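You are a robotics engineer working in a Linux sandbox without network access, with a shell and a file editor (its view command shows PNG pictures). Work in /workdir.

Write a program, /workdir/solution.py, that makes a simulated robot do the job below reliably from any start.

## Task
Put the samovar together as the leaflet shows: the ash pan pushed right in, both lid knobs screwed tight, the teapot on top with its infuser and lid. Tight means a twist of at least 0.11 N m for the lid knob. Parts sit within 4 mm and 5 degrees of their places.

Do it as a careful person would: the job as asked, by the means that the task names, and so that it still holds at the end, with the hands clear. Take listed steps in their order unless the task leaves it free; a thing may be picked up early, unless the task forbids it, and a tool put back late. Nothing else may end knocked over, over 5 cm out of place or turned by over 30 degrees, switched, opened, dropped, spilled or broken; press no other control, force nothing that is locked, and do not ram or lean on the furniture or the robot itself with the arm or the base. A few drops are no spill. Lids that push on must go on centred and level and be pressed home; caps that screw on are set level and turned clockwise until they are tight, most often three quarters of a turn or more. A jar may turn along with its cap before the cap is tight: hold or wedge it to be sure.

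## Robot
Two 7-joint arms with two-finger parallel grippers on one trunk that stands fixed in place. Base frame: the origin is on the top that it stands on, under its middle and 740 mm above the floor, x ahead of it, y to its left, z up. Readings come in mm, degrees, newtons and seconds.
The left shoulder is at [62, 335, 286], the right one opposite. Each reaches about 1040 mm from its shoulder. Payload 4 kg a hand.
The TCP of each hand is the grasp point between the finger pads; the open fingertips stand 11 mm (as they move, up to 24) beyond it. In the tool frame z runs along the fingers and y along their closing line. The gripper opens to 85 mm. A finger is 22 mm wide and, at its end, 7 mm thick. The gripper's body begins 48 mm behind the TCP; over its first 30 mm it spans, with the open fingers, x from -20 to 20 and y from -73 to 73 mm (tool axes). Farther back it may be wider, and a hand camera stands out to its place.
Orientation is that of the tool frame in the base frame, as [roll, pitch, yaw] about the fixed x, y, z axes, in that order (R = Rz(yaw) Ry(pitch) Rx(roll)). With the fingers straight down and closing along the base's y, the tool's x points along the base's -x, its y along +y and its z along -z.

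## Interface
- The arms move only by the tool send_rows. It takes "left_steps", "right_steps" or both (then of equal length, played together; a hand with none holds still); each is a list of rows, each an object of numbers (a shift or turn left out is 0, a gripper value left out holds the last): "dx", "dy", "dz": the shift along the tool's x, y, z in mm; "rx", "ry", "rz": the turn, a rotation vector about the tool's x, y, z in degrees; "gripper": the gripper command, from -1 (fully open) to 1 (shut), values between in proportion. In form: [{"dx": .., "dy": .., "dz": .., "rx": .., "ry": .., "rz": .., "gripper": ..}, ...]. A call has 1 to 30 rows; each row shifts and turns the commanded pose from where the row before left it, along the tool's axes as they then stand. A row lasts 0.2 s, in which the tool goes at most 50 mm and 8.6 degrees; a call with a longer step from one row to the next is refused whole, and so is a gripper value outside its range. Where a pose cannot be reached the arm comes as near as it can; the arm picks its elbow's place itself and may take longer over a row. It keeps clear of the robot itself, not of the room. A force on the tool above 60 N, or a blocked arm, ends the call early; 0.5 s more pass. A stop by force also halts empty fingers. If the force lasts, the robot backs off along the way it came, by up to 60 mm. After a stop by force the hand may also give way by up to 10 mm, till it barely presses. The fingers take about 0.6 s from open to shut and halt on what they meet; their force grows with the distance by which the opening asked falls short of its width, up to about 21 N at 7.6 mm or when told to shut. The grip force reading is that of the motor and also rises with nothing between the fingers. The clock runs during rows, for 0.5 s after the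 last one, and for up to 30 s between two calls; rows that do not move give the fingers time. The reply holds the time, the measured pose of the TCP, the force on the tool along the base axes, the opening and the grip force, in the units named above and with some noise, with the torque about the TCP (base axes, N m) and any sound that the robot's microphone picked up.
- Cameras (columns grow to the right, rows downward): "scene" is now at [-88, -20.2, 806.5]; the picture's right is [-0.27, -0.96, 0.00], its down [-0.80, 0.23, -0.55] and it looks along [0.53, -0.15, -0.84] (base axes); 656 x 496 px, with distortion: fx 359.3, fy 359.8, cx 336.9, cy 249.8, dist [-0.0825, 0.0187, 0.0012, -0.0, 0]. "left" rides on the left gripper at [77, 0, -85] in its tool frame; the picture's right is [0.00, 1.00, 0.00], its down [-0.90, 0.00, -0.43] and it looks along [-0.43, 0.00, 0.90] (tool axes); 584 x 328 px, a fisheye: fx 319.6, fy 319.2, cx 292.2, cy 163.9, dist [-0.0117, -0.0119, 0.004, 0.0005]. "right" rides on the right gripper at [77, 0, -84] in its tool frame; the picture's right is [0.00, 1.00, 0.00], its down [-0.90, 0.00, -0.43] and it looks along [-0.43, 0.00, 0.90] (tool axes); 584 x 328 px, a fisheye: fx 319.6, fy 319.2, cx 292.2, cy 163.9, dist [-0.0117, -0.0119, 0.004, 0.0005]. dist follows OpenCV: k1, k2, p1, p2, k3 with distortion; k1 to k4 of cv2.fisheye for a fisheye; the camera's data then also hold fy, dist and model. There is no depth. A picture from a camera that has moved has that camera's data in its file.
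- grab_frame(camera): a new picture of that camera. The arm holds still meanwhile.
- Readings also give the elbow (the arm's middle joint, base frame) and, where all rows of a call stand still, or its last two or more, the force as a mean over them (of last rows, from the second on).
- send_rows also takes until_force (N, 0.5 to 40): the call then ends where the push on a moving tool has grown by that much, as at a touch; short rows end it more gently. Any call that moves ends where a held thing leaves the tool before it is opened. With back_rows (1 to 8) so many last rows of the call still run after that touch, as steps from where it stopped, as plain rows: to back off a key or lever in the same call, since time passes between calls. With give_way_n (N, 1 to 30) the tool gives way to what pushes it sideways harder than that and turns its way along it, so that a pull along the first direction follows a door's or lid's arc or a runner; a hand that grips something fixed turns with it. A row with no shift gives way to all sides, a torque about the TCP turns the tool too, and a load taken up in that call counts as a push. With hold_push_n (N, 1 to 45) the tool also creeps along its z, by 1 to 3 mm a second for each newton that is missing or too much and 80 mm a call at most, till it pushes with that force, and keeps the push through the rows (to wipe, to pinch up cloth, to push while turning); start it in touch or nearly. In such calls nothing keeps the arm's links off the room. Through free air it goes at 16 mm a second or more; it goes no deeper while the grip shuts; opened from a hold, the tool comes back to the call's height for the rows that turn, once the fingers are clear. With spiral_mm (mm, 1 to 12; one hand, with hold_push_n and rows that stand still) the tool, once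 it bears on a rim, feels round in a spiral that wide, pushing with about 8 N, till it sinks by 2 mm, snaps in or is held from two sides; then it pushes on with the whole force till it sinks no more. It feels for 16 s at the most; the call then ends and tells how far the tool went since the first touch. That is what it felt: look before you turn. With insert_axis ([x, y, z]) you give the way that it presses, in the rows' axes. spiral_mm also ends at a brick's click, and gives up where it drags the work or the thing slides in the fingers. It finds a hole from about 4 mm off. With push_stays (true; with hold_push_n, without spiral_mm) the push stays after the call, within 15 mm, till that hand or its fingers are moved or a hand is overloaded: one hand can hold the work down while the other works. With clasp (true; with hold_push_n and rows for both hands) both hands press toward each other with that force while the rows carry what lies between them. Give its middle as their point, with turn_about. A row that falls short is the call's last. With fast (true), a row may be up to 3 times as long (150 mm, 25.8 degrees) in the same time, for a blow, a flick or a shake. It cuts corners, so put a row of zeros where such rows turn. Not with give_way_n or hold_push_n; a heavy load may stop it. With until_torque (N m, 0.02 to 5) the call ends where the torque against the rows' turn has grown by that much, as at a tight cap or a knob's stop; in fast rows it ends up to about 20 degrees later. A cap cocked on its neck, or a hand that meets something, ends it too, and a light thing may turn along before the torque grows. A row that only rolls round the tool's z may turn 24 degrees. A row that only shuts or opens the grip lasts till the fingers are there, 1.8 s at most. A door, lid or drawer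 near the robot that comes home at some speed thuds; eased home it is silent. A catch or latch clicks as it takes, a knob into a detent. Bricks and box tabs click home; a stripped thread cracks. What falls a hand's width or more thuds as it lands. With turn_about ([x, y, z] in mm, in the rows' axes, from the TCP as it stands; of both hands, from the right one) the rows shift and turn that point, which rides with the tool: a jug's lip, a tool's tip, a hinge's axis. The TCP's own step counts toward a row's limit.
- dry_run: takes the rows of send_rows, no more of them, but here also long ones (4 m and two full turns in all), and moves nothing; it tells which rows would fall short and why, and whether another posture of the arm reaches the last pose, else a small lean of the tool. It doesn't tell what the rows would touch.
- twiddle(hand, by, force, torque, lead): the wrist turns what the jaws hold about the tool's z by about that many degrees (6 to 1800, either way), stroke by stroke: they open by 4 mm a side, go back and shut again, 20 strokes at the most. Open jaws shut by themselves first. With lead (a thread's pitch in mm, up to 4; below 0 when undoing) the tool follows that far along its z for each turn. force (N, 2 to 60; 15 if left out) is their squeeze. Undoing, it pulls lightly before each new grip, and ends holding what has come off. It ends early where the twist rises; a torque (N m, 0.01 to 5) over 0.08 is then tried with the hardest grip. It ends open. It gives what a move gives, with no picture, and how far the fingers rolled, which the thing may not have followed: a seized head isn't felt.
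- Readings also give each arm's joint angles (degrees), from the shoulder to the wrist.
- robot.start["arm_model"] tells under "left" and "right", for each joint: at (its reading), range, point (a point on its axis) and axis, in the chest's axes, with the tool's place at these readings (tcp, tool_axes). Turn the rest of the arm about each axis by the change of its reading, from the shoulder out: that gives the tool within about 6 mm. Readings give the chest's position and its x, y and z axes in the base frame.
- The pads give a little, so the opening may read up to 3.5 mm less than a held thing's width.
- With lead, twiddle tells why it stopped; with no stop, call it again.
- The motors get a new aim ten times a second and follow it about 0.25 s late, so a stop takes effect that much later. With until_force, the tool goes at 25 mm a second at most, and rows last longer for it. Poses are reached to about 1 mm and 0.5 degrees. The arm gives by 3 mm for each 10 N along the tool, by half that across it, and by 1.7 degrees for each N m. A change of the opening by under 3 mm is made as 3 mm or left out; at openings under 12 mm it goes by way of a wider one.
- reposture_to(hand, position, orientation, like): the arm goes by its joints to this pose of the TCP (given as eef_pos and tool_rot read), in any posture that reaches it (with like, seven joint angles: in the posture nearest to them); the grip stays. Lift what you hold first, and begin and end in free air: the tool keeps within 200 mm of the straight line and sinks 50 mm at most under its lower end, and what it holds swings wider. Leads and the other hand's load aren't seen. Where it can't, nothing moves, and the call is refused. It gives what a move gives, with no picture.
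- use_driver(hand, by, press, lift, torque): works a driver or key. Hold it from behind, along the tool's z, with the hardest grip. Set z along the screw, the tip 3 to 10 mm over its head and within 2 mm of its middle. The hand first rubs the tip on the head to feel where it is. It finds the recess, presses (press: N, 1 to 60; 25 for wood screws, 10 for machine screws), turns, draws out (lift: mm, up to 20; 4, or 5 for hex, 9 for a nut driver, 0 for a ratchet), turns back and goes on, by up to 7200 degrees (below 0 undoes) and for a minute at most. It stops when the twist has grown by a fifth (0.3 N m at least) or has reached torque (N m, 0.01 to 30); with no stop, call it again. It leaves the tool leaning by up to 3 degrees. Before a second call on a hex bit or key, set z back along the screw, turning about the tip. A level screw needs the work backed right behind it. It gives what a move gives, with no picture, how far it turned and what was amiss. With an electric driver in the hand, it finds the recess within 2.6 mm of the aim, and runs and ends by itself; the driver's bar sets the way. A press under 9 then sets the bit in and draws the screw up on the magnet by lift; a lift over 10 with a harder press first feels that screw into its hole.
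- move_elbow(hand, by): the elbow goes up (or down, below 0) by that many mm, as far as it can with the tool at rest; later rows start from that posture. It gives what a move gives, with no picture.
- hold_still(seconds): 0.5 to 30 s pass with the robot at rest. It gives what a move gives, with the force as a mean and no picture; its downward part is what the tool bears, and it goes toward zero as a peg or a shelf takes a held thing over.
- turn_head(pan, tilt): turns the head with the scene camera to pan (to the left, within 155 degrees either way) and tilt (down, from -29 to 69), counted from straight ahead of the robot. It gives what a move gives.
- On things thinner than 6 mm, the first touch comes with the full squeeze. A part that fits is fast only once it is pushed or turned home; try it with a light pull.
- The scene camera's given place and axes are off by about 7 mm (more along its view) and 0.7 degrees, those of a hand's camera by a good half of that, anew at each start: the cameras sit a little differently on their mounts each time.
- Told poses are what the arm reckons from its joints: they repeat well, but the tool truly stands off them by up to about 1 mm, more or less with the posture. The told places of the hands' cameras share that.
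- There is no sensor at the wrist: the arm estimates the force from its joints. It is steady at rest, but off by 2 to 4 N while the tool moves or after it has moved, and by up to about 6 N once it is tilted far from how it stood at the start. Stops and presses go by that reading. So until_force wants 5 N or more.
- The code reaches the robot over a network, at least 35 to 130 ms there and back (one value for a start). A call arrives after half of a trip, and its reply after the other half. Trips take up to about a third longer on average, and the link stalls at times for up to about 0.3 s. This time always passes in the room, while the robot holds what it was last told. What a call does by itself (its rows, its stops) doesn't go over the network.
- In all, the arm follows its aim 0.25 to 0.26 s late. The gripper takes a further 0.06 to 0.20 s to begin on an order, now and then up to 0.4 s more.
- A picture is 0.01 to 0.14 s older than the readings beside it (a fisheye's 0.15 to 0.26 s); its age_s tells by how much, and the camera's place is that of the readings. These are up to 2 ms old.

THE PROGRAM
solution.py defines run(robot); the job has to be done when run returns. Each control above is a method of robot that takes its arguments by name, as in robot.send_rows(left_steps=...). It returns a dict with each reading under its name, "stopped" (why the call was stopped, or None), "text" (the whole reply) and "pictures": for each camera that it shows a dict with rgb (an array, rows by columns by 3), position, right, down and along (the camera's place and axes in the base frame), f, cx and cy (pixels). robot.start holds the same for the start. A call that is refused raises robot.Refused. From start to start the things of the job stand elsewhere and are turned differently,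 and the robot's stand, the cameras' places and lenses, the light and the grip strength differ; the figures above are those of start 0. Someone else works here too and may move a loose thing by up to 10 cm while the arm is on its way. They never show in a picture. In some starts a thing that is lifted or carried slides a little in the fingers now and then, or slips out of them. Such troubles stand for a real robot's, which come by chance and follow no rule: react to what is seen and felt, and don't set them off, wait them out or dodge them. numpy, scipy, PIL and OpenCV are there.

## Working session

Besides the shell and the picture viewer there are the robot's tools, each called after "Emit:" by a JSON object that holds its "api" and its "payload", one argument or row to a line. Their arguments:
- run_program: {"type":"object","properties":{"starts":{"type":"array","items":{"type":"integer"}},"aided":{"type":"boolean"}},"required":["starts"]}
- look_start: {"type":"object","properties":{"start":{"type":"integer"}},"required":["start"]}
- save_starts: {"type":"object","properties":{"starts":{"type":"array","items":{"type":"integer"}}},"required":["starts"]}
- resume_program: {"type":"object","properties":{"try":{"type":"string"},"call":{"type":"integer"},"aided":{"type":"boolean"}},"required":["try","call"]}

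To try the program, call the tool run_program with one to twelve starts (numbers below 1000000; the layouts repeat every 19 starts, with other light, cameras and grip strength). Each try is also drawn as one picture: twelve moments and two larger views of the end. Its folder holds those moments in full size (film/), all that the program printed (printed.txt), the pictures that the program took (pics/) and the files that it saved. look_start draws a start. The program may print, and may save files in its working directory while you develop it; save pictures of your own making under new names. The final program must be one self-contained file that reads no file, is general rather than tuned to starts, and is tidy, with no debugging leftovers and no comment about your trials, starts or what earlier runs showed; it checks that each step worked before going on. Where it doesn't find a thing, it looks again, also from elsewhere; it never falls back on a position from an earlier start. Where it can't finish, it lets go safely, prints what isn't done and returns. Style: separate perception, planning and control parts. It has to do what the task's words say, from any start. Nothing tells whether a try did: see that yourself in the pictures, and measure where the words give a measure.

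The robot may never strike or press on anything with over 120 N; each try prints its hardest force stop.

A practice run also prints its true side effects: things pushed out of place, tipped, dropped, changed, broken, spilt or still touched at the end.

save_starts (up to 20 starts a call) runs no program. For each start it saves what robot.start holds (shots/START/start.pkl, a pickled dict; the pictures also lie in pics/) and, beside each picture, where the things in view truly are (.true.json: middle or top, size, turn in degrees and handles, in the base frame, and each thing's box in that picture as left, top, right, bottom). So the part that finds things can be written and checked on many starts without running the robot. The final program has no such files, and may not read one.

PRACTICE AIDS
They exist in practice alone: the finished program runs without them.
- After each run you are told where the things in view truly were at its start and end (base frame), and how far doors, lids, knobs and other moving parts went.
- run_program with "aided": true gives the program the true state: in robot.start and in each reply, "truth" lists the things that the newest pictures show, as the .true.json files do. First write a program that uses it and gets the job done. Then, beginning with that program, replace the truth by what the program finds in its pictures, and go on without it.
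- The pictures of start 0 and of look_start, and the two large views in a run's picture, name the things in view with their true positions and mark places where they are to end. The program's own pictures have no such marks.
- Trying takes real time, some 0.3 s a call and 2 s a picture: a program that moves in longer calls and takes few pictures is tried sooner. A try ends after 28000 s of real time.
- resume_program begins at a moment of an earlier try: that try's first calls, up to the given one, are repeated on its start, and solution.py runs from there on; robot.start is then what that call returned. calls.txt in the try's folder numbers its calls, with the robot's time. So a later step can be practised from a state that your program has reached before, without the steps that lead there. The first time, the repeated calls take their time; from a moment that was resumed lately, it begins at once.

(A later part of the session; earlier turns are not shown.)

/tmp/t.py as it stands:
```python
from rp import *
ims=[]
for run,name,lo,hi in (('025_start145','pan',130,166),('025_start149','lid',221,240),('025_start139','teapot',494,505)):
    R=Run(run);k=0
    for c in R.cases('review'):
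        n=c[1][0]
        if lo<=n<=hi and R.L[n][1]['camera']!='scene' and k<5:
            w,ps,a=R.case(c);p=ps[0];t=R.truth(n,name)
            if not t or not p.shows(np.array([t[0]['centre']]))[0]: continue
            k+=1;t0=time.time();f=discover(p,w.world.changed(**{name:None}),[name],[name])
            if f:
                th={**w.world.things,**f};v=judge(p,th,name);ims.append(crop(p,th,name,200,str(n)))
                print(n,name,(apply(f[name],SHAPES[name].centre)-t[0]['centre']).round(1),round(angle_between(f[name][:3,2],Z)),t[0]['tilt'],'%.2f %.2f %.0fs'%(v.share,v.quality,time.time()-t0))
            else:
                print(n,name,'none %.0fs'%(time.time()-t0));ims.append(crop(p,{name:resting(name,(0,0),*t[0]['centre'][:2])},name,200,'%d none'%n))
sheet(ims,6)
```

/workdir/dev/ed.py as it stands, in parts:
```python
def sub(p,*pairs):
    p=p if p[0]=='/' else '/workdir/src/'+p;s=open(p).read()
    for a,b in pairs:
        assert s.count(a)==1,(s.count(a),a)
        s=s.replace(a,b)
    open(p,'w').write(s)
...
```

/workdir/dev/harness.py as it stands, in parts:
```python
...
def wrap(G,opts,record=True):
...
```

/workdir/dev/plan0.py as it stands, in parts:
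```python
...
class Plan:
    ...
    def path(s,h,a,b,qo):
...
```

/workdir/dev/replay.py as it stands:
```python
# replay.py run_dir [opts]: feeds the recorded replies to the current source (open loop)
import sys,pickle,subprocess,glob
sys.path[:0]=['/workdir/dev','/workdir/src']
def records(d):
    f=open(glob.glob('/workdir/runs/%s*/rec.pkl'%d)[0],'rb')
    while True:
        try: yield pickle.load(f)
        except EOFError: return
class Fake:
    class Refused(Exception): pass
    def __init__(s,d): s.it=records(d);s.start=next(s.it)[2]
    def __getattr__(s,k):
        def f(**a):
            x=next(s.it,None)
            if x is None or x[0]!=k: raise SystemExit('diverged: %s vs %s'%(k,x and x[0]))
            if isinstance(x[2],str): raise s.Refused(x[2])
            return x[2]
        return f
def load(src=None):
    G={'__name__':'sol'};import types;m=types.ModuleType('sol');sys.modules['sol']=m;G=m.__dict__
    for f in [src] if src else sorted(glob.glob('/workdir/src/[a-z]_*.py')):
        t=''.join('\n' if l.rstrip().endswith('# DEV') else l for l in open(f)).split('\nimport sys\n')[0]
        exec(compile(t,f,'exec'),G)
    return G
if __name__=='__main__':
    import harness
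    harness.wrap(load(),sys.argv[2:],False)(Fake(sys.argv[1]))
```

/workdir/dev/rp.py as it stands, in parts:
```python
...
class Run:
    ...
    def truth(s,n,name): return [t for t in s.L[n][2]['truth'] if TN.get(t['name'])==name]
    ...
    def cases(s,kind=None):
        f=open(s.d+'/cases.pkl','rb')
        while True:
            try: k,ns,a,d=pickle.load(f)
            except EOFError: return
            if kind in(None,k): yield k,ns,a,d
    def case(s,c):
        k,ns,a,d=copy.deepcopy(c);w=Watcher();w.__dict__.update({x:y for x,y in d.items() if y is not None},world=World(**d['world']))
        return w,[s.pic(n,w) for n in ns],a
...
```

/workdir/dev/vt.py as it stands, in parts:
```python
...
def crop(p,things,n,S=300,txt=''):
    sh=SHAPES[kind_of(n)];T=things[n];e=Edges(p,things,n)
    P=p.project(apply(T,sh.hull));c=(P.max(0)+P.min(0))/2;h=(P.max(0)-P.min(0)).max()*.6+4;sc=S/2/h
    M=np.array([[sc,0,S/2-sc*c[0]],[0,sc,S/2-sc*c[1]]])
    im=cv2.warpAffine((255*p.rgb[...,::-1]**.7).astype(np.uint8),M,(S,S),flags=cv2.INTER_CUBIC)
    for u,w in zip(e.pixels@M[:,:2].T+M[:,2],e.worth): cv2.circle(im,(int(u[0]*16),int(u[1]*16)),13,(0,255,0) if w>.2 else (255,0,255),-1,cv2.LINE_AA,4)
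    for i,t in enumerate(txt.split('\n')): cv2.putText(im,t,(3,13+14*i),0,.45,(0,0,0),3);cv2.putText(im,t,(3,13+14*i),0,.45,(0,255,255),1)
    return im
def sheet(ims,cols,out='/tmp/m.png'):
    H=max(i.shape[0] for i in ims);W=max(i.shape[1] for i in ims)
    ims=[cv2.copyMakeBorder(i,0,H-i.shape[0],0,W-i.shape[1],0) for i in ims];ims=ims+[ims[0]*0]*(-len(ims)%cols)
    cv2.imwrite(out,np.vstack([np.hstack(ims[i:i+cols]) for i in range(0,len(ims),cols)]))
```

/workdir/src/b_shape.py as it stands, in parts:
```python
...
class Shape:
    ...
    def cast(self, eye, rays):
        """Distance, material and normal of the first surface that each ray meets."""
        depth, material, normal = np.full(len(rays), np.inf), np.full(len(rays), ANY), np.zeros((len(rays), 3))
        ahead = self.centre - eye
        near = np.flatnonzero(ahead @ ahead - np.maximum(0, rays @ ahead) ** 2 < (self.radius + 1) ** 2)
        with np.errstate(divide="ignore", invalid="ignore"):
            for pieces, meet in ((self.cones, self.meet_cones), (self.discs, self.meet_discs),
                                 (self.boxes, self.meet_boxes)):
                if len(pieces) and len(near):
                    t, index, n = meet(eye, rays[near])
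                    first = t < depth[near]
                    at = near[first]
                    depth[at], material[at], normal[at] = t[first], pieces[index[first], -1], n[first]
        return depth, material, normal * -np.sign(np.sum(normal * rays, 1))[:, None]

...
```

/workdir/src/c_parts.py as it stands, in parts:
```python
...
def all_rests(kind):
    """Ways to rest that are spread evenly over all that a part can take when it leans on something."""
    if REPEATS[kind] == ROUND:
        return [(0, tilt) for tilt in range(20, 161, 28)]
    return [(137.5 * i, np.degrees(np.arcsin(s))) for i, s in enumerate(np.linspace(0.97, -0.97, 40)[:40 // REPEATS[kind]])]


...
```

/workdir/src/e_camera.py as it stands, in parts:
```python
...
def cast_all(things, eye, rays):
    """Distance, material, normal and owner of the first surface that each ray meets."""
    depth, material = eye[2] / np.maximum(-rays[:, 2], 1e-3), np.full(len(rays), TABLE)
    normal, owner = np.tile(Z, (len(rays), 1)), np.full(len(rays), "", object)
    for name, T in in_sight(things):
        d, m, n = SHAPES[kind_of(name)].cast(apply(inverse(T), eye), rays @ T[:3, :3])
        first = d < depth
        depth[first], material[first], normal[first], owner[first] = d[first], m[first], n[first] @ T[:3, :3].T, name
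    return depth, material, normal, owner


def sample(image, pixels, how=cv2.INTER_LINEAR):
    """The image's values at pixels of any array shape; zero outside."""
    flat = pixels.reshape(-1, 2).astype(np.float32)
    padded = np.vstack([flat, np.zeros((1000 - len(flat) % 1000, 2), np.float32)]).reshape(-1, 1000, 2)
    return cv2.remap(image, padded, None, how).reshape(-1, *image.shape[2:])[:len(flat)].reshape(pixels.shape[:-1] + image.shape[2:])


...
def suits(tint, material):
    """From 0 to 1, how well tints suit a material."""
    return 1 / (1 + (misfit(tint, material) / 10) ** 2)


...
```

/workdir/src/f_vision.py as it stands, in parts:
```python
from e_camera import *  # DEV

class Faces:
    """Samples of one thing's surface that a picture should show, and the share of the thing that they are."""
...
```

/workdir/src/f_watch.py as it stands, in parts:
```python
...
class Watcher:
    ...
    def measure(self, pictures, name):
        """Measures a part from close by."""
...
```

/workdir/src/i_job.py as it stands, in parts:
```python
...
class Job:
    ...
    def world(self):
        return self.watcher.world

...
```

```bash
cd /workdir && cat dev/ed.py && cat > /tmp/e.py <<'EOF'
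from ed import *
sub('b_shape',("""                    first = t < depth[near]
                    at = near[first]
                    depth[at], material[at], normal[at] = t[first], pieces[index[first], -1], n[first]""","""                    nearer = t < depth[near]
                    at = near[nearer]
                    depth[at], material[at], normal[at] = t[nearer], pieces[index[nearer], -1], n[nearer]"""))
sub('e_camera',("""        first = d < depth
        depth[first], material[first], normal[first], owner[first] = d[first], m[first], n[first] @ T[:3, :3].T, name""","""        nearer = d < depth
        depth[nearer], material[nearer], normal[nearer], owner[nearer] = d[nearer], m[nearer], n[nearer] @ T[:3, :3].T, name"""))
sub('c_parts',("[(137.5 * i, np.degrees(np.arcsin(s))) for","[(137.5 * i, float(np.degrees(np.arcsin(s)))) for"))
EOF
dev/py /tmp/e.py; time dev/py /tmp/t.py
```

```text
def sub(p,*pairs):
    p=p if p[0]=='/' else '/workdir/src/'+p;s=open(p).read()
    for a,b in pairs:
        assert s.count(a)==1,(s.count(a),a)
        s=s.replace(a,b)
    open(p,'w').write(s)
def cut(f,a,b,new):
    p='/workdir/src/'+f;s=open(p).read();i=s.index(a);j=s.index(b,i);open(p,'w').write(s[:i]+new+s[j:])Traceback (most recent call last):
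  File "/tmp/e.py", line 2, in <module>
    sub('b_shape',("""                    first = t < depth[near]
    ~~~^^^^^^^^^^^^^^^^^^^^^^^^^^^^^^^^^^^^^^^^^^^^^^^^^^^^^^^^^^
                        at = near[first]
                        ^^^^^^^^^^^^^^^^
                        depth[at], material[at], normal[at] = t[first], pieces[index[first], -1], n[first]""","""                    nearer = t < depth[near]
                        ^^^^^^^^^^^^^^^^^^^^^^^^^^^^^^^^^^^^^^^^^^^^^^^^^^^^^^^^^^^^^^^^^^^^^^^^^^^^^^^^^^^^^^^^^^^^^^^^^^^^^^^^^^^^^^^^^^^^^^^^^^^^^^^^^^^^^
                        at = near[nearer]
                        ^^^^^^^^^^^^^^^^^
                        depth[at], material[at], normal[at] = t[nearer], pieces[index[nearer], -1], n[nearer]"""))
                        ^^^^^^^^^^^^^^^^^^^^^^^^^^^^^^^^^^^^^^^^^^^^^^^^^^^^^^^^^^^^^^^^^^^^^^^^^^^^^^^^^^^^^^^^^^
  File "/workdir/dev/ed.py", line 2, in sub
    p=p if p[0]=='/' else '/workdir/src/'+p;s=open(p).read()
                                              ~~~~^^^
FileNotFoundError: [Errno 2] No such file or directory: '/workdir/src/b_shape'
Traceback (most recent call last):
  File "/tmp/t.py", line 10, in <module>
    k+=1;t0=time.time();f=discover(p,w.world.changed(**{name:None}),[name],[name])
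                          ~~~~~~~~^^^^^^^^^^^^^^^^^^^^^^^^^^^^^^^^^^^^^^^^^^^^^^^^
  File "/workdir/src/f_vision.py", line 370, in discover
    offers = sorted((offer for name in wanted.values() for offer in candidates(name)), key=first, reverse=True)
  File "/workdir/src/f_vision.py", line 370, in <genexpr>
    offers = sorted((offer for name in wanted.values() for offer in candidates(name)), key=first, reverse=True)
                                                                    ~~~~~~~~~~^^^^^^
  File "/workdir/src/f_vision.py", line 364, in candidates
    offers += appraise(name, leaning_poses(evidence, world, name, spot), 0.08)
  File "/workdir/src/f_vision.py", line 351, in appraise
    for T in poses:
             ^^^^^
  File "/workdir/src/f_vision.py", line 340, in leaning_poses
    rough = sorted((evidence.best_near(kind, rest, spot) for rest in RESTS[kind] + all_rests(kind)), key=first)[-6:]
            ~~~~~~^^^^^^^^^^^^^^^^^^^^^^^^^^^^^^^^^^^^^^^^^^^^^^^^^^^^^^^^^^^^^^^^^^^^^^^^^^^^^^^^^^^^^^^^^^^^^
  File "/workdir/src/f_vision.py", line 340, in <genexpr>
    rough = sorted((evidence.best_near(kind, rest, spot) for rest in RESTS[kind] + all_rests(kind)), key=first)[-6:]
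                    ~~~~~~~~~~~~~~~~~~^^^^^^^^^^^^^^^^^^
  File "/workdir/src/f_vision.py", line 277, in best_near
    rounds += [(np.arange(0, period, 10), step / 6, 1)] * bulky + [([-3, 0, 3], step / 6, 3)]
              ~~~~~~~~~~~~~~~~~~~~~~~~~~~~~~~~~~~~~~~~~~^~~~~~~
TypeError: can't multiply sequence by non-int of type 'numpy.bool'

real	0m1.887s
user	0m3.042s
sys	0m0.135s
```

```bash
cd /workdir && sed -i "s/sub('b_shape'/sub('b_shape.py'/; s/sub('e_camera'/sub('e_camera.py'/; s/sub('c_parts'/sub('c_parts.py'/" /tmp/e.py && dev/py /tmp/e.py; time dev/py /tmp/t.py
```

```text
133 pan [ 1.  -1.5  1.8] 36 37 1.00 0.66 9s
140 pan none 14s
157 pan none 7s
221 lid [ 0.1  0.4 -0.5] 10 10 1.00 0.88 5s
224 lid [-0.  -0.1 -1.8] 10 10 0.86 0.78 9s
229 lid [2.2 1.7 1. ] 10 10 0.43 0.88 5s
231 lid [4.2 7.7 3.5] 9 10 0.38 0.81 4s
234 lid [0.8 3.4 1.2] 8 10 0.97 0.76 8s
496 teapot [ 0.3 -0.9  1. ] 101 100 1.00 0.69 9s
498 teapot [1.7 0.3 1.3] 98 100 0.97 0.74 9s
505 teapot [-1.4 -1.7  1.4] 100 100 1.00 0.76 10s
real	1m28.698s
user	2m37.276s
sys	0m0.382s
```

View /tmp/m.png

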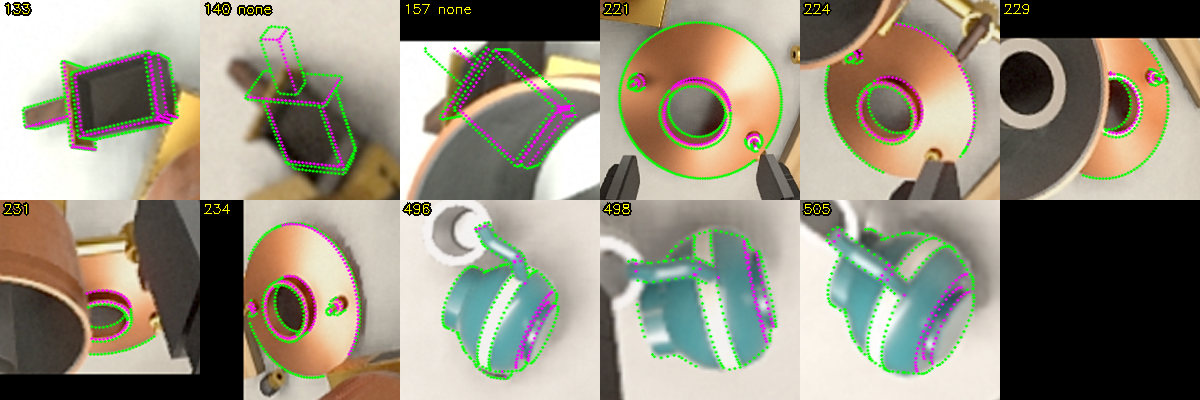

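```bash
cd /workdir && ls runs | tail -22; cat dev/harness.py | head -80; cat > /tmp/h.py <<'EOF'
from rp import *
import os
for d in sorted(os.listdir('/workdir/runs')):
    if d[:3] not in('022','024','025') or not os.path.isdir('/workdir/runs/'+d): continue
    try: R=Run(d)
    except Exception as e: print(d,e);continue
    last=None;out=[]
    for n,(k,a,r) in enumerate(R.L):
        if isinstance(r,str) or 'truth' not in r or k!='grab_frame': continue
        h,b=R.truth(n,'handle'),R.truth(n,'boiler')
        if h and b and abs(h[0]['centre'][2]-90)<2.5:
            y=round(wrap(h[0]['yaw']-b[0]['yaw'],180))
            if y!=last: out.append('%d:%d(t%s)'%(n,y,h[0].get('tilt')));last=y
    print(d,len(R.L),' '.join(out))
EOF
dev/py /tmp/h.py
```

```text
021_start8
022_start0
022_start1
022_start5
022_start6
023_start104
023_start96
024_start114
024_start116
024_start119
024_start120
024_start121
024_start124
025_start139
025_start143
025_start145
025_start146
025_start147
025_start148
025_start149
025_start150
025_start151
# tracing + recording of all robot replies (for offline replay)
import pickle,time,json,warnings,numpy as np,traceback,sys,zlib
np.set_printoptions(suppress=True,linewidth=220,precision=2)
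NAMES={'samovar boiler':'boiler','ash pan':'pan','tap handle':'handle','charcoal insert':'insert','boiler lid':'lid','teapot ring':'ring','enamel teapot':'teapot','tea infuser':'infuser','teapot lid':'potlid','lid knob':'knob','small parts block':'block','samovar leaflet':'leaflet'}
class Rec:
    def __init__(s,robot,record):
        s.r=robot;s.start=robot.start;s.Refused=robot.Refused;s.f=open('rec.pkl','wb') if record else None;s.n=0;s.truth=robot.start.get('truth');s.put(('start',{},robot.start))
    def put(s,x):
        if s.f: pickle.dump(x,s.f);s.f.flush()
    def __getattr__(s,k):
        def f(**a):
            s.n+=1
            try: r=getattr(s.r,k)(**a)
            except s.Refused as e: s.put((k,a,str(e)));raise
            s.put((k,a,r))
            if k=='grab_frame': s.truth=r.get('truth')
            return r
        return f
def wrap(G,opts,record=True):
    g=type('G',(),{})();g.__dict__=G;run0=G['run'];S={}
    out=open('trace.txt','w') if record else sys.stdout
    def P(*a): print('[%d t%.0f c%.0f]'%(S['rec'].n,S['job'].rig.reading['time_s'],time.process_time()-S['c0']),*a,flush=True,file=out)
    def both(t):
        P(t)
        if record: print(S['rec'].n,t.replace('Trouble: ','').replace('stopped ','')[:52],flush=True)
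    G['print']=both
    def after(cls,name,fn):
        f=getattr(cls,name)
        def w(self,*a,**k):
            r=f(self,*a,**k)
            try: fn(self,r,*a,**k)
            except Exception: traceback.print_exc(file=sys.stdout)
            return r
        setattr(cls,name,w)
    def before(cls,name,fn):
        f=getattr(cls,name)
        def w(self,*a,**k):
            fn(self,*a,**k);return f(self,*a,**k)
        setattr(cls,name,w)
    def vec(T): return np.r_[T[:3,3],g.rotvec(T[:3,:3])]
    def tr(name,T=None):
        t=S['rec'].truth;w=S['job'].world
        if not t or (T is None and name not in w.things): return ''
        T=w.things[name] if T is None else T;k=g.kind_of(name);c=g.apply(T,g.SHAPES[k].centre)
        L=[x for x in t if NAMES.get(x['name'])==k]
        if not L: return ''
        x=min(L,key=lambda x:np.linalg.norm(c-x['centre']))
        return '<%s est-true %s yaw %s tilt %.1f/%s>'%(name,(c-x['centre']).round(1),'%.1f'%g.wrap(g.heading(T[:3,0])-x['yaw'],360/g.REPEATS[k]) if g.REPEATS[k]<24 else '-',g.angle_between(T[:3,2],g.Z),x['tilt'])
    G['P'],G['tr'],G['S']=P,tr,S
    before(g.Job,'__init__',lambda j,r:S.update(job=j))
    def mv(rig,r,hand,aim,control,args):
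        T=rig.tool(hand);rd=rig.reading;guard='until_force' in args or 'until_torque' in args
        q=np.array(args['like']) if 'like' in args else None
        if r or guard or rd.get('heard') or (q is not None and np.abs(rig.posture(hand)-q).max()>8):
            P('   ',control[:4],hand,'at',T[:3,3].round(1),'err',(T[:3,3]-aim[:3,3]).round(1),'F',rig.force(hand),'op',rig.opening(hand),rd.get('heard') or '',(r or '')[:70],'' if q is None else (q.round(),rig.posture(hand).round()))
    after(g.Rig,'move',mv)
    after(g.Rig,'twiddle',lambda rig,r,hand,**k:P('    twiddle',rig.tool(hand)[:3,3],rig.posture(hand).round(),{k:v for k,v in rig.reading.items() if not k.startswith(('left','right','chest','text','pictures','truth','head '))}))
    W=g.Watcher
    after(W,'read_room',lambda w,r,p:P('room',w.world.table[1]*2,'drawings %.1f'%w.drawings,w.world.things['leaflet'][:2,3].round(),tr('leaflet'),tr('boiler')))
    after(W,'calibrate_hand',lambda w,r,p:P('mount',p[0].camera,vec(w.mounts[p[0].camera]),[round(g.judge(x,w.world.things,'boiler').quality,2) for x in p],tr('boiler')))
    after(W,'calibrate_head',lambda w,r,p:P('mount scene',vec(w.mounts['scene'])))
    def rv0(w,p,*a): S['old']=dict(w.world.things)
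    def rv(w,r,p,*a):
        ch=['%s %s'%(n,'new' if n not in S['old'] else '%.0f'%np.linalg.norm(g.apply(S['old'][n],g.SHAPES[g.kind_of(n)].centre)-w.world.middle(n))) for n,T in w.world.things.items() if n not in S['old'] or np.linalg.norm(g.apply(S['old'][n],g.SHAPES[g.kind_of(n)].centre)-w.world.middle(n))>6]
        if ch or w.missing(): P('  review',p.camera,'changed',ch,'missing',w.missing())
    before(W,'review',rv0);after(W,'review',rv)
    def qs(w,ps,n): return ' '.join('%.2f/%.2f/%.2f'%(v.share,v.edges,v.colours) for v in (g.judge(p,w.world.things,n) for p in ps))
    after(W,'measure',lambda w,r,ps,n:n in w.world.fitted or P('  measure',n,w.world.middle(n).round(1),qs(w,ps,n),tr(n)))
    def ins(w,r,ps,seat):
        n=seat.name;goal=w.world.goal(seat);T=g.nearest_alike(g.kind_of(n),w.world.things[n],goal)
        P('  inspect',n,r,'off',vec(g.inverse(goal)@T),qs(w,ps,n),tr(n))
    after(W,'inspect',ins)
    def fs0(w,*a,**k): S['b']=w.world.things['boiler']
    before(W,'follow_samovar',fs0)
    after(W,'follow_samovar',lambda w,r,p,f=None:P("  samovar moved",vec(g.inverse(S['b'])@w.world.things['boiler'])[[0,1,5]],qs(w,[p],'lid' if 'lid' in w.world.fitted else 'boiler'),tr('boiler'),tr('lid') if 'lid' in w.world.fitted else ''))
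    def inf(w,r,p,n,tool,held):
        if r is None: P('  in fingers',n,'unseen',tr(n));return
        l=S['job'].load;s=g.shift(z=15);v=g.judge(p,{**w.world.things,n:tool@r},n)
        P('  in fingers',n,vec(g.inverse(s)@r@g.inverse(l.taken)@s),'%.2f/%.2f/%.2f'%(v.share,v.edges,v.colours),'op',S['job'].rig.opening(S['job'].hand),tr(n,tool@l.taken))
    after(W,'in_fingers',inf)
022_start0 350 
022_start1 251 173:0(t0)
022_start5 140 
022_start6 304 
024_start114 500 122:-3(t0)
024_start116 428 148:0(t0) 263:-1(t0)
024_start119 443 159:0(t0) 277:-1(t0)
024_start120 280 
024_start121 663 169:1(t0)
024_start124 403 
025_start139 517 166:0(t0)
025_start143 80 
025_start145 356 
025_start146 591 168:1(t0)
025_start147 536 170:0(t0)
025_start148 727 269:0(t0)
025_start149 420 125:-1(t0)
025_start150 490 159:1(t0) 231:-4(t0) 353:-7(t0)
025_start151 633 201:1(t0) 372:0(t0)
```

```bash
cd /workdir && W=170 dev/log 025_start150 205 235 | head -40; echo ......; W=170 dev/log 025_start150 335 356 | head -30; echo ....; W=200 dev/log 024_start114 100 126; grep -h "inspect handle" runs/02[245]*/trace.txt | cut -c1-200
```

```text
[205 t382] measure insert [125.6 125.5 51.] 1.00/0.85/0.97 1.00/0.85/0.98 <insert [-0.4 -1.5 0.] yaw - tilt 0.0/0>
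[205 t382] STATE insert
[206 t382] TAKE insert right seat lean 15 w 45 cost 27 [67. 40. -15. 76. 1. 78. 145.] [61. 47. -0. 35. -8. 85. 31.]
[212 t390] send right at [133.5 134.1 137.7] err [-0.5 0.4 -0.9] F [0.2 0. -0.2] op 59.3 
[213 t390] measure insert [125.7 125.8 51.] 1.00/0.89/0.92 1.00/0.92/0.97 <insert [-0.3 -1.2 0.] yaw - tilt 0.0/0>
[215 t393] send right at [128.6 128.6 111.3] err [-0.1 -0.3 -0.3] F [-0.2 1.9 0.3] op 59.3 
[222 t405] in fingers insert [-0.1 0.09 0.36 -0. -0. -0.] 0.93/0.79/0.97 op 43.9 <insert [-1. -0.1 -0.1] yaw - tilt 0.3/0>
[222 t405] samovar moved [-0.77 -0.2 -0.27] 0.62/0.95/0.94 <boiler [0. 0.8 -0.] yaw -0.1 tilt 0.0/0> 
[223 t407] send right at [356.3 290.5 298.1] err [-0.4 -0.2 0.3] F [1.3 1. -0.8] op 43.9 
[224 t407] in fingers insert [-0.27 0.42 1. -0. 0. -0.] 0.93/0.76/0.98 op 43.9 <insert [-1.1 -1.1 -0.5] yaw - tilt 0.2/0>
[224 t407] samovar moved [0.01 0.1 -0.13] 0.60/0.94/0.94 <boiler [-0.2 0.9 -0.] yaw -0.2 tilt 0.0/0> 
[225 t408] send right at [356.4 290.6 294.4] err [-0.2 -0.1 -0.4] F [0.9 1.4 -0.7] op 43.9 
[226 t410] send right at [356.5 290.5 286.8] err [-0.1 -0.2 1.] F [0.5 0.9 -0.3] op 43.9 
[227 t414] send right at [356.8 289.4 205.6] err [0.2 -1.3 -0.2] F [2.1 -1. -1.9] op 43.9 
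[228 t416] send right at [356.8 289.7 202.2] err [0.2 -1. 6.4] F [-0.2 2.4 -0.4] op 43.7 STOP
[228 t416] inserted insert short 0.4
[233 t419] samovar moved [-0.72 0.39 0.91] 0.84/0.67/0.91 <boiler [-0.1 -0.9 -0.] yaw -0.3 tilt 0.0/0> 
[233 t419] inspect insert None off [0.36 -0.67 -0. 0. 0. -0.] 0.98/0.80/0.98 1.00/0.77/0.95 <insert [-0.5 -0.5 0.2] yaw - tilt 0.0/0>
[233 t419] STATE lid
[234 t419] TAKE lid left seat lean 0 w 55.3 cost 24 [75. 29. -0. 109. 0. 42. -88.] [7. 3. 1. 116. -0. 60. -144.]
......
[338 t587] in fingers knob 1 [0. -0.34 -0.8 0. 0. 0.] 0.89/0.91/0.83 op 22.1 <knob 1 [-0.3 0.3 -0.3] yaw - tilt 0.2/0>
[338 t587] samovar moved [0.27 0.55 0.04] 0.67/0.90/0.90 <boiler [0.8 0.1 -0.] yaw -0.0 tilt 0.0/0> <lid est-true [-0.4 -0.4 0.] yaw 0.7 tilt 0.0/0>
[341 t604] send left at [344.6 241.4 233.1] err [-0.1 0.4 0.3] F [-0.8 0.2 1.2] op 22.1 
[342 t604] in fingers knob 1 [0. 0.1 -1.08 -0. 0. -0.] 0.89/0.82/0.81 op 22.1 <knob 1 [-0.4 0.3 -0.3] yaw - tilt 0.3/0>
[342 t604] samovar moved [-0.55 0.01 -0.] 0.80/0.89/0.96 <boiler [0.7 -0.5 -0.] yaw -0.0 tilt 0.0/0> <lid est-true [-0.4 -0.3 0.] yaw 0.3 tilt 0.0/0>
[343 t606] send left at [343.8 241.1 229.3] err [-0.5 -0.1 -0.5] F [-0.3 0.6 0.8] op 22.1 
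[344 t608] send left at [344.6 241. 217.8] err [0.3 -0.2 5.9] F [0.3 -1.7 1.6] op 22.1 STOP
[344 t608] inserted knob 1 short 3.0
[345 t672] twiddle [344.6 241.8 215.] [-1. 7. -20. 119. 2. 56. 157.] {'stopped': None, 'time_s': 672.0, 'fingers rolled': 1030.0, 'strokes': 6}
[346 t694] twiddle [343.9 242.1 214.3] [13. 6. -4. 119. 0. 55. -26.] {'stopped': 'the twist at the wrist rose to the torque asked for', 'time_s': 694.5, 'fingers rolled':
[355 t706] samovar moved [1.58 3.09 0.35] 0.68/0.75/0.78 <boiler [0.2 -0.3 -0.] yaw 0.3 tilt 0.0/0> <lid est-true [0.4 0.3 0.] yaw -5.1 tilt 0.0/0>
[355 t706] inspect knob 1 None off [0.1 0.01 -0. 0. 0. 0.] 1.00/0.70/0.74 1.00/0.82/0.63 <knob 1 [0.7 -0. -0.6] yaw - tilt 0.0/0>
[355 t706] STATE knob 2
[356 t706] TAKE knob 2 left seat lean 0 w 21.4 cost 22 [53. 15. 0. 133. -0. 32. 82.] [-4. 3. 1. 114. -0. 63. 76.]
....
[104 t235] send left at [161.2 -305.7 75.2] err [-0.5 -0.5 0.6] F [-1.2 -1.4 -2.4] op 43.5 
[105 t235] measure handle [154.5 -324.6 23.1] 1.00/0.65/0.94 1.00/0.65/0.95 <handle [-0.5 0.4 -0.9] yaw 3.6 tilt 0.0/0>
[107 t237] send left at [157.1 -315.7 52.8] err [0.4 1.6 2.5] F [-1. 0.5 -1.9] op 43.5 
[113 t249] in fingers handle [-0.04 0.35 -0.06 -0. -0. 0.] 0.90/0.58/0.94 op 30.4 <handle [0.3 1. -0.3] yaw 3.8 tilt 0.4/1>
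[113 t249] samovar moved [-0.18 -0.17 0.21] 0.57/0.79/0.89 <boiler [0.4 0.1 0.] yaw -0.1 tilt 0.0/0> 
[114 t251] send left at [473. -113.6 144.8] err [0.1 0.5 -0.7] F [-0.2 0.1 -1.4] op 30.4 
[115 t251] in fingers handle [-0.26 0.34 -0.44 -0. 0. 0.] 0.90/0.49/0.94 op 30.4 <handle [0.3 0.1 -1.1] yaw 3.8 tilt 0.4/1>
[115 t251] samovar moved [-0.07 -0.32 -0.03] 0.51/0.74/0.90 <boiler [0.3 0.4 0.] yaw -0.1 tilt 0.0/0> 
[116 t252] send left at [472.5 -113.5 141.9] err [-0.3 0.4 -0.6] F [-0.4 -0.2 -1.] op 30.4 
[117 t254] send left at [473.1 -113.7 133.2] err [0.3 0.2 -0.3] F [0.2 -0.7 -1.4] op 30.4 
[118 t256] send left at [472.8 -113.8 123.2] err [0. 0.1 -0.3] F [0.4 -1.3 -1.2] op 30.4 
[119 t258] send left at [473. -114.1 118.9] err [0.2 -0.2 5.4] F [-0.3 -1.1 -0.6] op 30.4 STOP
[119 t258] inserted handle short -0.6
[124 t261] samovar moved [0.19 -0.25 -0.03] 0.75/0.75/0.93 <boiler [0. 0.4 0.] yaw -0.2 tilt 0.0/0> 
[124 t261] inspect handle None off [-0.63 0.31 -0. 0. 0. -3.36] 0.88/0.44/0.94 0.88/0.36/0.91 <handle [0.7 1. -0.5] yaw -0.5 tilt 0.0/0>
[124 t261] STATE insert
[125 t261] TAKE insert left seat lean 0 w 45 cost 17 [47. 34. 0. 82. -0. 64. -62.] [59. 43. -0. 40. 0. 97. -64.]
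[175 t343 c254]   inspect handle None off [ 0.45  0.48 -0.   -0.   -0.    0.26] 0.94/0.61/0.79 0.96/0.76/0.78 <handle est-true [ 1.  -0.4 -0.5] yaw -0.1 tilt 0.0/0>
[124 t261 c54]   inspect handle None off [-0.63  0.31 -0.    0.    0.   -3.36] 0.88/0.44/0.94 0.88/0.36/0.91 <handle est-true [ 0.7  1.  -0.5] yaw -0.5 tilt 0.0/0>
[150 t296 c65]   inspect handle None off [-0.18  0.36 -0.   -0.   -0.   -0.44] 0.94/0.65/0.76 0.95/0.73/0.78 <handle est-true [-0.4  0.1 -0.5] yaw -0.8 tilt 0.0/0>
[161 t288 c48]   inspect handle None off [ 0.38  0.25 -0.   -0.   -0.    0.47] 0.94/0.72/0.86 0.96/0.71/0.78 <handle est-true [-0.1 -0.2 -0.5] yaw 0.6 tilt 0.0/0>
[171 t338 c69]   inspect handle None off [-0.49  0.73  0.    0.    0.    0.55] 0.93/0.56/0.69 0.94/0.66/0.82 <handle est-true [ 0.8  0.7 -0.5] yaw 0.3 tilt 0.0/0>
[168 t392 c119]   inspect handle None off [ 0.73  0.24 -0.   -0.   -0.   -0.18] 0.93/0.71/0.71 0.94/0.75/0.68 <handle est-true [ 0.7 -0.  -0.5] yaw 0.2 tilt 0.0/0>
[170 t336 c81]   inspect handle None off [ 0.07 -0.03 -0.   -0.   -0.   -5.04] 0.90/0.42/0.86 0.91/0.59/0.88 <handle est-true [-0.4 -0.9 -0.5] yaw -6.0 tilt 0.0/0>
[174 t346 c82]   inspect handle None off [ 0.1  -0.42 -0.   -0.    0.    0.99] 0.95/0.47/0.88 0.98/0.73/0.84 <handle est-true [-0.  -1.2 -0.5] yaw -0.1 tilt 0.0/0>
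[172 t353 c75]   inspect handle None off [-2.41 -0.1  -0.    0.    0.    0.58] 0.82/0.61/0.94 0.84/0.71/0.89 <handle est-true [-1.7 -2.8 -0.5] yaw 0.2 tilt 0.0/0>
[271 t533 c158]   inspect handle None off [-0.01  0.51  0.    0.   -0.    0.03] 1.00/0.59/0.92 1.00/0.76/0.89 <handle est-true [-0.7  0.5 -0.5] yaw 0.4 tilt 0.0/0>
[127 t289 c155]   inspect handle None off [-0.13 -0.43 -0.    0.   -0.   -0.08] 0.93/0.56/0.85 0.95/0.62/0.88 <handle est-true [-0.3  0.1 -0.5] yaw 0.4 tilt 0.0/0>
[161 t313 c55]   inspect handle None off [-0.07  0.2  -0.    0.    0.    0.47] 0.94/0.62/0.78 0.92/0.55/0.73 <handle est-true [-0.4  0.6 -0.5] yaw -0.4 tilt 0.0/0>
[203 t399 c324]   inspect handle None off [-0.29 -0.27 -0.   -0.   -0.   -0.15] 0.92/0.71/0.94 0.94/0.77/0.91 <handle est-true [-0.1  0.8 -0.5] yaw -0.7 tilt 0.0/0>
```

```bash
cd /workdir && for k in lid teapot knob; do grep -H "inspect $k" runs/02[245]*/trace.txt | sed 's/runs\///; s/\/trace.txt//' | cut -c1-190; done
```

```text
024_start114:[212 t392 c66]   inspect lid None off [-0.92  0.17 -0.    0.    0.    0.92] 0.88/0.83/0.86 0.96/0.74/0.83 <lid est-true [-0.4 -0.2  0. ] yaw 0.6 tilt 0.0/0>
024_start116:[204 t361 c72]   inspect lid None off [-0.44 -0.75  0.   -0.   -0.   -1.2 ] 0.89/0.83/0.93 0.96/0.70/0.95 <lid est-true [ 0.2 -0.   0. ] yaw -0.4 tilt 0.0/0>
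024_start119:[216 t365 c57]   inspect lid None off [ 0.01  0.44 -0.   -0.   -0.   -0.27] 0.90/0.85/0.91 0.96/0.79/0.90 <lid est-true [-0.7  0.   0.1] yaw 0.2 tilt 0.0/0>
024_start121:[359 t618 c90]   inspect lid None off [-0.07  0.59 -0.   -0.    0.    0.18] 0.89/0.86/0.92 0.96/0.80/0.94 <lid est-true [1.9 1.  0. ] yaw -0.0 tilt 0.0/0>
025_start139:[220 t482 c126]   inspect lid None off [ 1.14 -0.1  -0.    0.   -0.    0.81] 0.92/0.69/0.79 0.95/0.76/0.84 <lid est-true [ 0.2 -0.   0. ] yaw -0.2 tilt 0.0/0>
025_start148:[340 t626 c167]   inspect lid None off [ 0.01  0.05 -0.    0.   -0.    0.13] 0.89/0.85/0.88 0.96/0.82/0.88 <lid est-true [-0.5 -0.2  0.1] yaw 0.6 tilt 0.0/0>
025_start148:[444 t881 c186]   inspect lid None off [ 1.82  0.44 -0.   -0.    0.    1.14] 0.87/0.82/0.92 0.94/0.87/0.83 <lid est-true [-0.7 -0.2  0. ] yaw 0.1 tilt 0.0/0>
025_start150:[277 t481 c73]   inspect lid None off [ 0.16  0.27 -0.    0.    0.   -0.56] 0.89/0.90/0.94 0.96/0.83/0.92 <lid est-true [-0.2  0.   0. ] yaw 0.4 tilt 0.0/0>
025_start151:[296 t532 c339]   inspect lid None off [-0.03  0.45 -0.   -0.   -0.    0.02] 0.89/0.83/0.91 0.96/0.88/0.93 <lid est-true [-0.2  0.3  0. ] yaw -0.1 tilt 0.0/0>
024_start114:[443 t913 c98]   inspect teapot None off [ 0.75  0.16  0.    0.   -0.    0.02] 1.00/0.77/0.98 1.00/0.78/0.98 <teapot est-true [ 0.8  0.2 -0.1] yaw 0.3 tilt 0.0/0>
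024_start116:[374 t789 c90]   inspect teapot None off [-0.29  0.04  0.   -0.   -0.   -0.04] 1.00/0.77/0.97 1.00/0.75/0.97 <teapot est-true [-1.9 -0.  -0.1] yaw -0.1 tilt 0.0/0>
024_start119:[390 t803 c75]   inspect teapot None off [ 0.64  0.04  0.   -0.   -0.   -0.  ] 1.00/0.83/0.99 1.00/0.81/0.99 <teapot est-true [ 0.2  0.3 -0.1] yaw -0.4 tilt 0.0/0>
024_start121:[607 t1176 c163]   inspect teapot None off [ 0.64  0.04  0.   -0.    0.    0.19] 0.98/0.73/0.97 1.00/0.74/0.97 <teapot est-true [ 1.4  1.5 -0. ] yaw 0.2 tilt 0.0/0>
025_start148:[653 t1228 c216]   inspect teapot None off [-0.41  0.53  0.    0.    0.   -0.48] 1.00/0.74/0.96 1.00/0.83/0.97 <teapot est-true [-0.7  1.5 -0.1] yaw 0.1 tilt 0.0/0>
025_start151:[537 t1008 c368]   inspect teapot None off [-0.66 -0.31  0.    0.    0.    0.32] 1.00/0.77/0.96 1.00/0.83/0.97 <teapot est-true [-1.  -0.3 -0.1] yaw 0.0 tilt 0.0/0>
024_start114:[293 t588 c76]   inspect knob 1 None off [ 1.26  0.01  0.    0.    0.   -0.  ] 1.00/0.82/0.71 1.00/0.64/0.58 <knob 1 est-true [-0.1 -0.8 -0.6] yaw - tilt 0.0/0>
024_start114:[391 t845 c90]   inspect knob 2 None off [-0.83  0.01 -0.    0.    0.    0.  ] 1.00/0.72/0.62 1.00/0.76/0.58 <knob 2 est-true [ 0.1  0.3 -0.6] yaw - tilt 0.0/0>
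024_start116:[265 t551 c76]   inspect knob 1 None off [ 0.96 -0.02  0.   -0.   -0.    0.  ] 1.00/0.78/0.64 1.00/0.70/0.62 <knob 1 est-true [-0.3  0.2 -0.6] yaw - tilt 0.0/0>
024_start116:[322 t714 c79]   inspect knob 2 None off [ 0.76  0.    0.   -0.   -0.   -0.  ] 1.00/0.80/0.58 1.00/0.76/0.53 <knob 2 est-true [-0.9  0.7 -0.6] yaw - tilt 0.0/0>
024_start119:[279 t552 c64]   inspect knob 1 None off [-0.57  0.01 -0.   -0.   -0.    0.  ] 1.00/0.81/0.80 1.00/0.72/0.82 <knob 1 est-true [-0.1  0.2 -0.6] yaw - tilt 0.0/0>
024_start119:[341 t739 c67]   inspect knob 2 None off [ 0.02 -0.   -0.   -0.   -0.    0.  ] 1.00/0.58/0.83 1.00/0.85/0.79 <knob 2 est-true [ 0.1  0.1 -0.6] yaw - tilt 0.0/0>
024_start121:[473 t901 c143]   inspect knob 1 None off [-0.67 -0.01  0.   -0.    0.    0.  ] 1.00/0.81/0.62 1.00/0.70/0.64 <knob 1 est-true [ 1.1  1.  -0.6] yaw - tilt 0.0/0>
024_start121:[555 t1106 c154]   inspect knob 2 None off [-0.22 -0.   -0.   -0.    0.   -0.  ] 1.00/0.75/0.63 1.00/0.81/0.54 <knob 2 est-true [ 1.8  0.6 -0.6] yaw - tilt 0.0/0>
025_start139:[289 t679 c137]   inspect knob 1 None off [-0.3  0.  -0.  -0.   0.  -0. ] 1.00/0.80/0.46 1.00/0.79/0.47 <knob 1 est-true [ 0.8  0.3 -0.6] yaw - tilt 0.0/0>
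025_start139:[398 t945 c151]   inspect knob 2 None off [-0.04  0.   -0.   -0.   -0.   -0.  ] 1.00/0.67/0.81 1.00/0.81/0.75 <knob 2 est-true [-0.1  0.1 -0.6] yaw - tilt 0.0/0>
025_start139:[407 t962 c152]   inspect knob 1 None off [ 0.19 -0.01 -0.   -0.   -0.   -0.  ] 1.00/0.79/0.51 1.00/0.79/0.48 <knob 1 est-true [-0.  -0.5 -0.6] yaw - tilt 0.0/0>
025_start139:[425 t979 c153]   inspect knob 2 None off [ 0.21 -0.02 -0.   -0.   -0.    0.  ] 1.00/0.73/0.60 1.00/0.77/0.70 <knob 2 est-true [ 0.9  0.4 -0.6] yaw - tilt 0.0/0>
025_start148:[403 t801 c175]   inspect knob 1 None off [-0.49 -0.01 -0.   -0.    0.    0.  ] 1.00/0.60/0.78 1.00/0.57/0.83 <knob 1 est-true [ 0.2 -0.8 -0.6] yaw - tilt 0.0/0>
025_start148:[568 t1133 c206]   inspect knob 2 None off [ 0.21  0.   -0.   -0.    0.   -0.  ] 1.00/0.62/0.81 1.00/0.78/0.76 <knob 2 est-true [-0.4  0.5 -0.6] yaw - tilt 0.0/0>
025_start148:[574 t1140 c207]   inspect knob 1 None off [-0.14 -0.    0.   -0.    0.    0.  ] 1.00/0.58/0.82 1.00/0.55/0.78 <knob 1 est-true [-1.   0.5 -0.6] yaw - tilt 0.0/0>
025_start148:[589 t1153 c208]   inspect knob 2 None off [ 0.35 -0.   -0.   -0.    0.    0.  ] 1.00/0.82/0.77 1.00/0.68/0.81 <knob 2 est-true [-0.3  0.5 -0.6] yaw - tilt 0.0/0>
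025_start150:[355 t706 c101]   inspect knob 1 None off [ 0.1   0.01 -0.    0.    0.    0.  ] 1.00/0.70/0.74 1.00/0.82/0.63 <knob 1 est-true [ 0.7 -0.  -0.6] yaw - tilt 0.0/0>
025_start150:[387 t842 c105]   inspect knob 2 None off [ 0.47  0.   -0.    0.    0.   -0.  ] 1.00/0.69/0.75 1.00/0.75/0.81 <knob 2 est-true [ 0.3  0.  -0.6] yaw - tilt 0.0/0>
025_start150:[393 t849 c106]   inspect knob 1 None off [ 0.15 -0.    0.    0.    0.   -0.  ] 1.00/0.66/0.53 1.00/0.73/0.61 <knob 1 est-true [ 0.3 -0.6 -0.6] yaw - tilt 0.0/0>
025_start150:[417 t869 c107]   inspect knob 2 None off [ 0.48 -0.01  0.    0.    0.   -0.  ] 1.00/0.77/0.79 1.00/0.75/0.79 <knob 2 est-true [ 0.6 -0.2 -0.6] yaw - tilt 0.0/0>
025_start151:[374 t730 c351]   inspect knob 1 None off [-0.46  0.   -0.   -0.   -0.    0.  ] 1.00/0.79/0.65 1.00/0.78/0.61 <knob 1 est-true [-0.3  0.1 -0.6] yaw - tilt 0.0/0>
025_start151:[447 t894 c358]   inspect knob 2 None off [ 0.7   0.01  0.   -0.    0.   -0.  ] 1.00/0.85/0.62 1.00/0.84/0.59 <knob 2 est-true [-0.8 -0.2 -0.6] yaw - tilt 0.0/0>
025_start151:[453 t902 c359]   inspect knob 1 None off [ 0.92  0.01  0.   -0.    0.   -0.  ] 1.00/0.80/0.54 1.00/0.82/0.64 <knob 1 est-true [-0.6  0.1 -0.6] yaw - tilt 0.0/0>
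025_start151:[471 t918 c360]   inspect knob 2 None off [ 1.09 -0.04 -0.   -0.    0.   -0.  ] 1.00/0.75/0.52 1.00/0.78/0.58 <knob 2 est-true [ 0.1  0.1 -0.6] yaw - tilt 0.0/0>
```

```bash
cd /workdir && cat dev/vt.py | head -40; cat > /tmp/t2.py <<'EOF'
from rp import *
ims=[]
for run,ns in (('025_start139',(289,407)),('024_start116',(322,)),('025_start151',(471,))):
    R=Run(run)
    for c in R.cases():
        if c[0] in('inspect','measure') and c[1][-1] in ns:
            w,ps,a=R.case(c);name=a[0] if isinstance(a[0],str) else a[0].name
            w.measure(ps,name)
            for p in ps:
                f=Faces(p,w.world.things,name);t=sample(p.tints,f.pixels);s=suits(t,f.material)
                for m in np.unique(f.material):
                    k=f.material==m;print(run,c[1],m,k.sum(),s[k].mean().round(2),np.percentile(t[k],(10,50,90),axis=0).T.round(2).tolist())
                ims.append(crop(p,w.world.things,name,200,str(c[1][0])))
sheet(ims,6)
EOF
dev/py /tmp/t2.py
```

```text
# vision test helpers
from tw import *
from f_vision import *
import warnings;warnings.simplefilter('ignore')
np.set_printoptions(suppress=True,linewidth=200,precision=2)
tabs=pickle.load(open('/workdir/dev/tables.pkl','rb'))
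def start(s): return pickle.load(open(f'/workdir/shots/{s}/start.pkl','rb'))
def masked(cam,data,A,q,op,tool=None,mount=np.eye(4)):
    p=Picture(cam,data,mount)
    for h in HANDS:
        b=A[h].balls(q[h],op[h])
        if h==cam:
            p.hide_balls(b[:14]);p.range[p.outline_of(fingers_shape(op[h]),tool if tool is not None else A[h].tool_pose(q[h]),5)]=0
        else: p.hide_balls(b)
    return p
def start_pic(s,cam):
    st=start(s);A=arms_of(st)
    return masked(cam,st['pictures'][cam],A,{h:np.array(st[h+'_joint angles']) for h in HANDS},{h:85. for h in HANDS})
def overlay(p,things,names=None,sc=2,col=(0,255,0)):
    im=cv2.resize((255*p.rgb[...,::-1]**.8).astype(np.uint8),None,fx=sc,fy=sc,interpolation=cv2.INTER_CUBIC)
    im[cv2.resize(p.open.astype(np.uint8),None,fx=sc,fy=sc,interpolation=0)==0,0]=120
    for n in names or things:
        if n in('mast','wall','head'): continue
        e=Edges(p,things,n)
        for u,w in zip((e.pixels+.5)*sc-.5,e.worth): cv2.circle(im,(int(u[0]*16),int(u[1]*16)),10,col if w>.2 else (255,0,255),-1,cv2.LINE_AA,4)
    return im
def crop(p,things,n,S=300,txt=''):
    sh=SHAPES[kind_of(n)];T=things[n];e=Edges(p,things,n)
    P=p.project(apply(T,sh.hull));c=(P.max(0)+P.min(0))/2;h=(P.max(0)-P.min(0)).max()*.6+4;sc=S/2/h
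    M=np.array([[sc,0,S/2-sc*c[0]],[0,sc,S/2-sc*c[1]]])
    im=cv2.warpAffine((255*p.rgb[...,::-1]**.7).astype(np.uint8),M,(S,S),flags=cv2.INTER_CUBIC)
    for u,w in zip(e.pixels@M[:,:2].T+M[:,2],e.worth): cv2.circle(im,(int(u[0]*16),int(u[1]*16)),13,(0,255,0) if w>.2 else (255,0,255),-1,cv2.LINE_AA,4)
    for i,t in enumerate(txt.split('\n')): cv2.putText(im,t,(3,13+14*i),0,.45,(0,0,0),3);cv2.putText(im,t,(3,13+14*i),0,.45,(0,255,255),1)
    return im
def sheet(ims,cols,out='/tmp/m.png'):
    H=max(i.shape[0] for i in ims);W=max(i.shape[1] for i in ims)
    ims=[cv2.copyMakeBorder(i,0,H-i.shape[0],0,W-i.shape[1],0) for i in ims];ims=ims+[ims[0]*0]*(-len(ims)%cols)
    cv2.imwrite(out,np.vstack([np.hstack(ims[i:i+cols]) for i in range(0,len(ims),cols)]))
025_start139 [287, 289] 2 70 0.3 [[0.43, 0.53, 0.68], [0.5, 0.78, 0.88], [-1.35, -1.17, -0.79]]
025_start139 [287, 289] 5 642 0.48 [[0.08, 0.32, 0.51], [-0.03, 0.04, 0.16], [-1.5, -1.0, -0.71]]
025_start139 [287, 289] 2 42 0.17 [[0.47, 0.56, 0.63], [0.42, 0.6, 0.81], [-1.46, -1.3, -0.84]]
025_start139 [287, 289] 5 634 0.49 [[0.06, 0.27, 0.41], [-0.03, 0.01, 0.17], [-1.5, -0.8, -0.49]]
025_start139 [404, 407] 2 44 0.17 [[0.44, 0.59, 0.66], [0.42, 0.68, 0.89], [-1.47, -1.31, -0.84]]
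025_start139 [404, 407] 5 606 0.53 [[0.05, 0.23, 0.45], [-0.03, 0.01, 0.21], [-1.56, -0.85, -0.49]]
025_start139 [404, 407] 2 68 0.22 [[0.44, 0.59, 0.73], [0.49, 0.87, 1.11], [-1.43, -1.28, -0.87]]
025_start139 [404, 407] 5 614 0.51 [[0.07, 0.3, 0.56], [-0.03, 0.04, 0.19], [-1.59, -1.16, -0.67]]
024_start116 [320, 322] 2 69 0.06 [[0.57, 0.83, 1.0], [0.64, 1.25, 1.57], [-1.79, -1.27, -0.78]]
024_start116 [320, 322] 5 640 0.63 [[-0.0, 0.07, 0.61], [-0.04, -0.02, 0.26], [-2.05, -1.01, -0.63]]
024_start116 [320, 322] 2 42 0.06 [[0.54, 0.81, 1.04], [0.46, 0.86, 1.2], [-1.93, -1.32, -0.87]]
024_start116 [320, 322] 5 633 0.56 [[0.01, 0.04, 0.72], [-0.05, -0.03, 0.3], [-1.98, -0.72, -0.53]]
025_start151 [468, 471] 2 38 0.08 [[0.55, 0.76, 1.01], [0.53, 0.85, 1.13], [-1.81, -1.27, -0.69]]
025_start151 [468, 471] 5 661 0.54 [[0.02, 0.06, 0.65], [-0.05, -0.02, 0.18], [-1.68, -0.67, -0.53]]
025_start151 [468, 471] 2 64 0.06 [[0.65, 0.76, 0.91], [0.55, 1.05, 1.34], [-1.71, -1.28, -0.81]]
025_start151 [468, 471] 5 657 0.63 [[0.01, 0.08, 0.58], [-0.05, -0.01, 0.18], [-1.79, -1.01, -0.58]]
```

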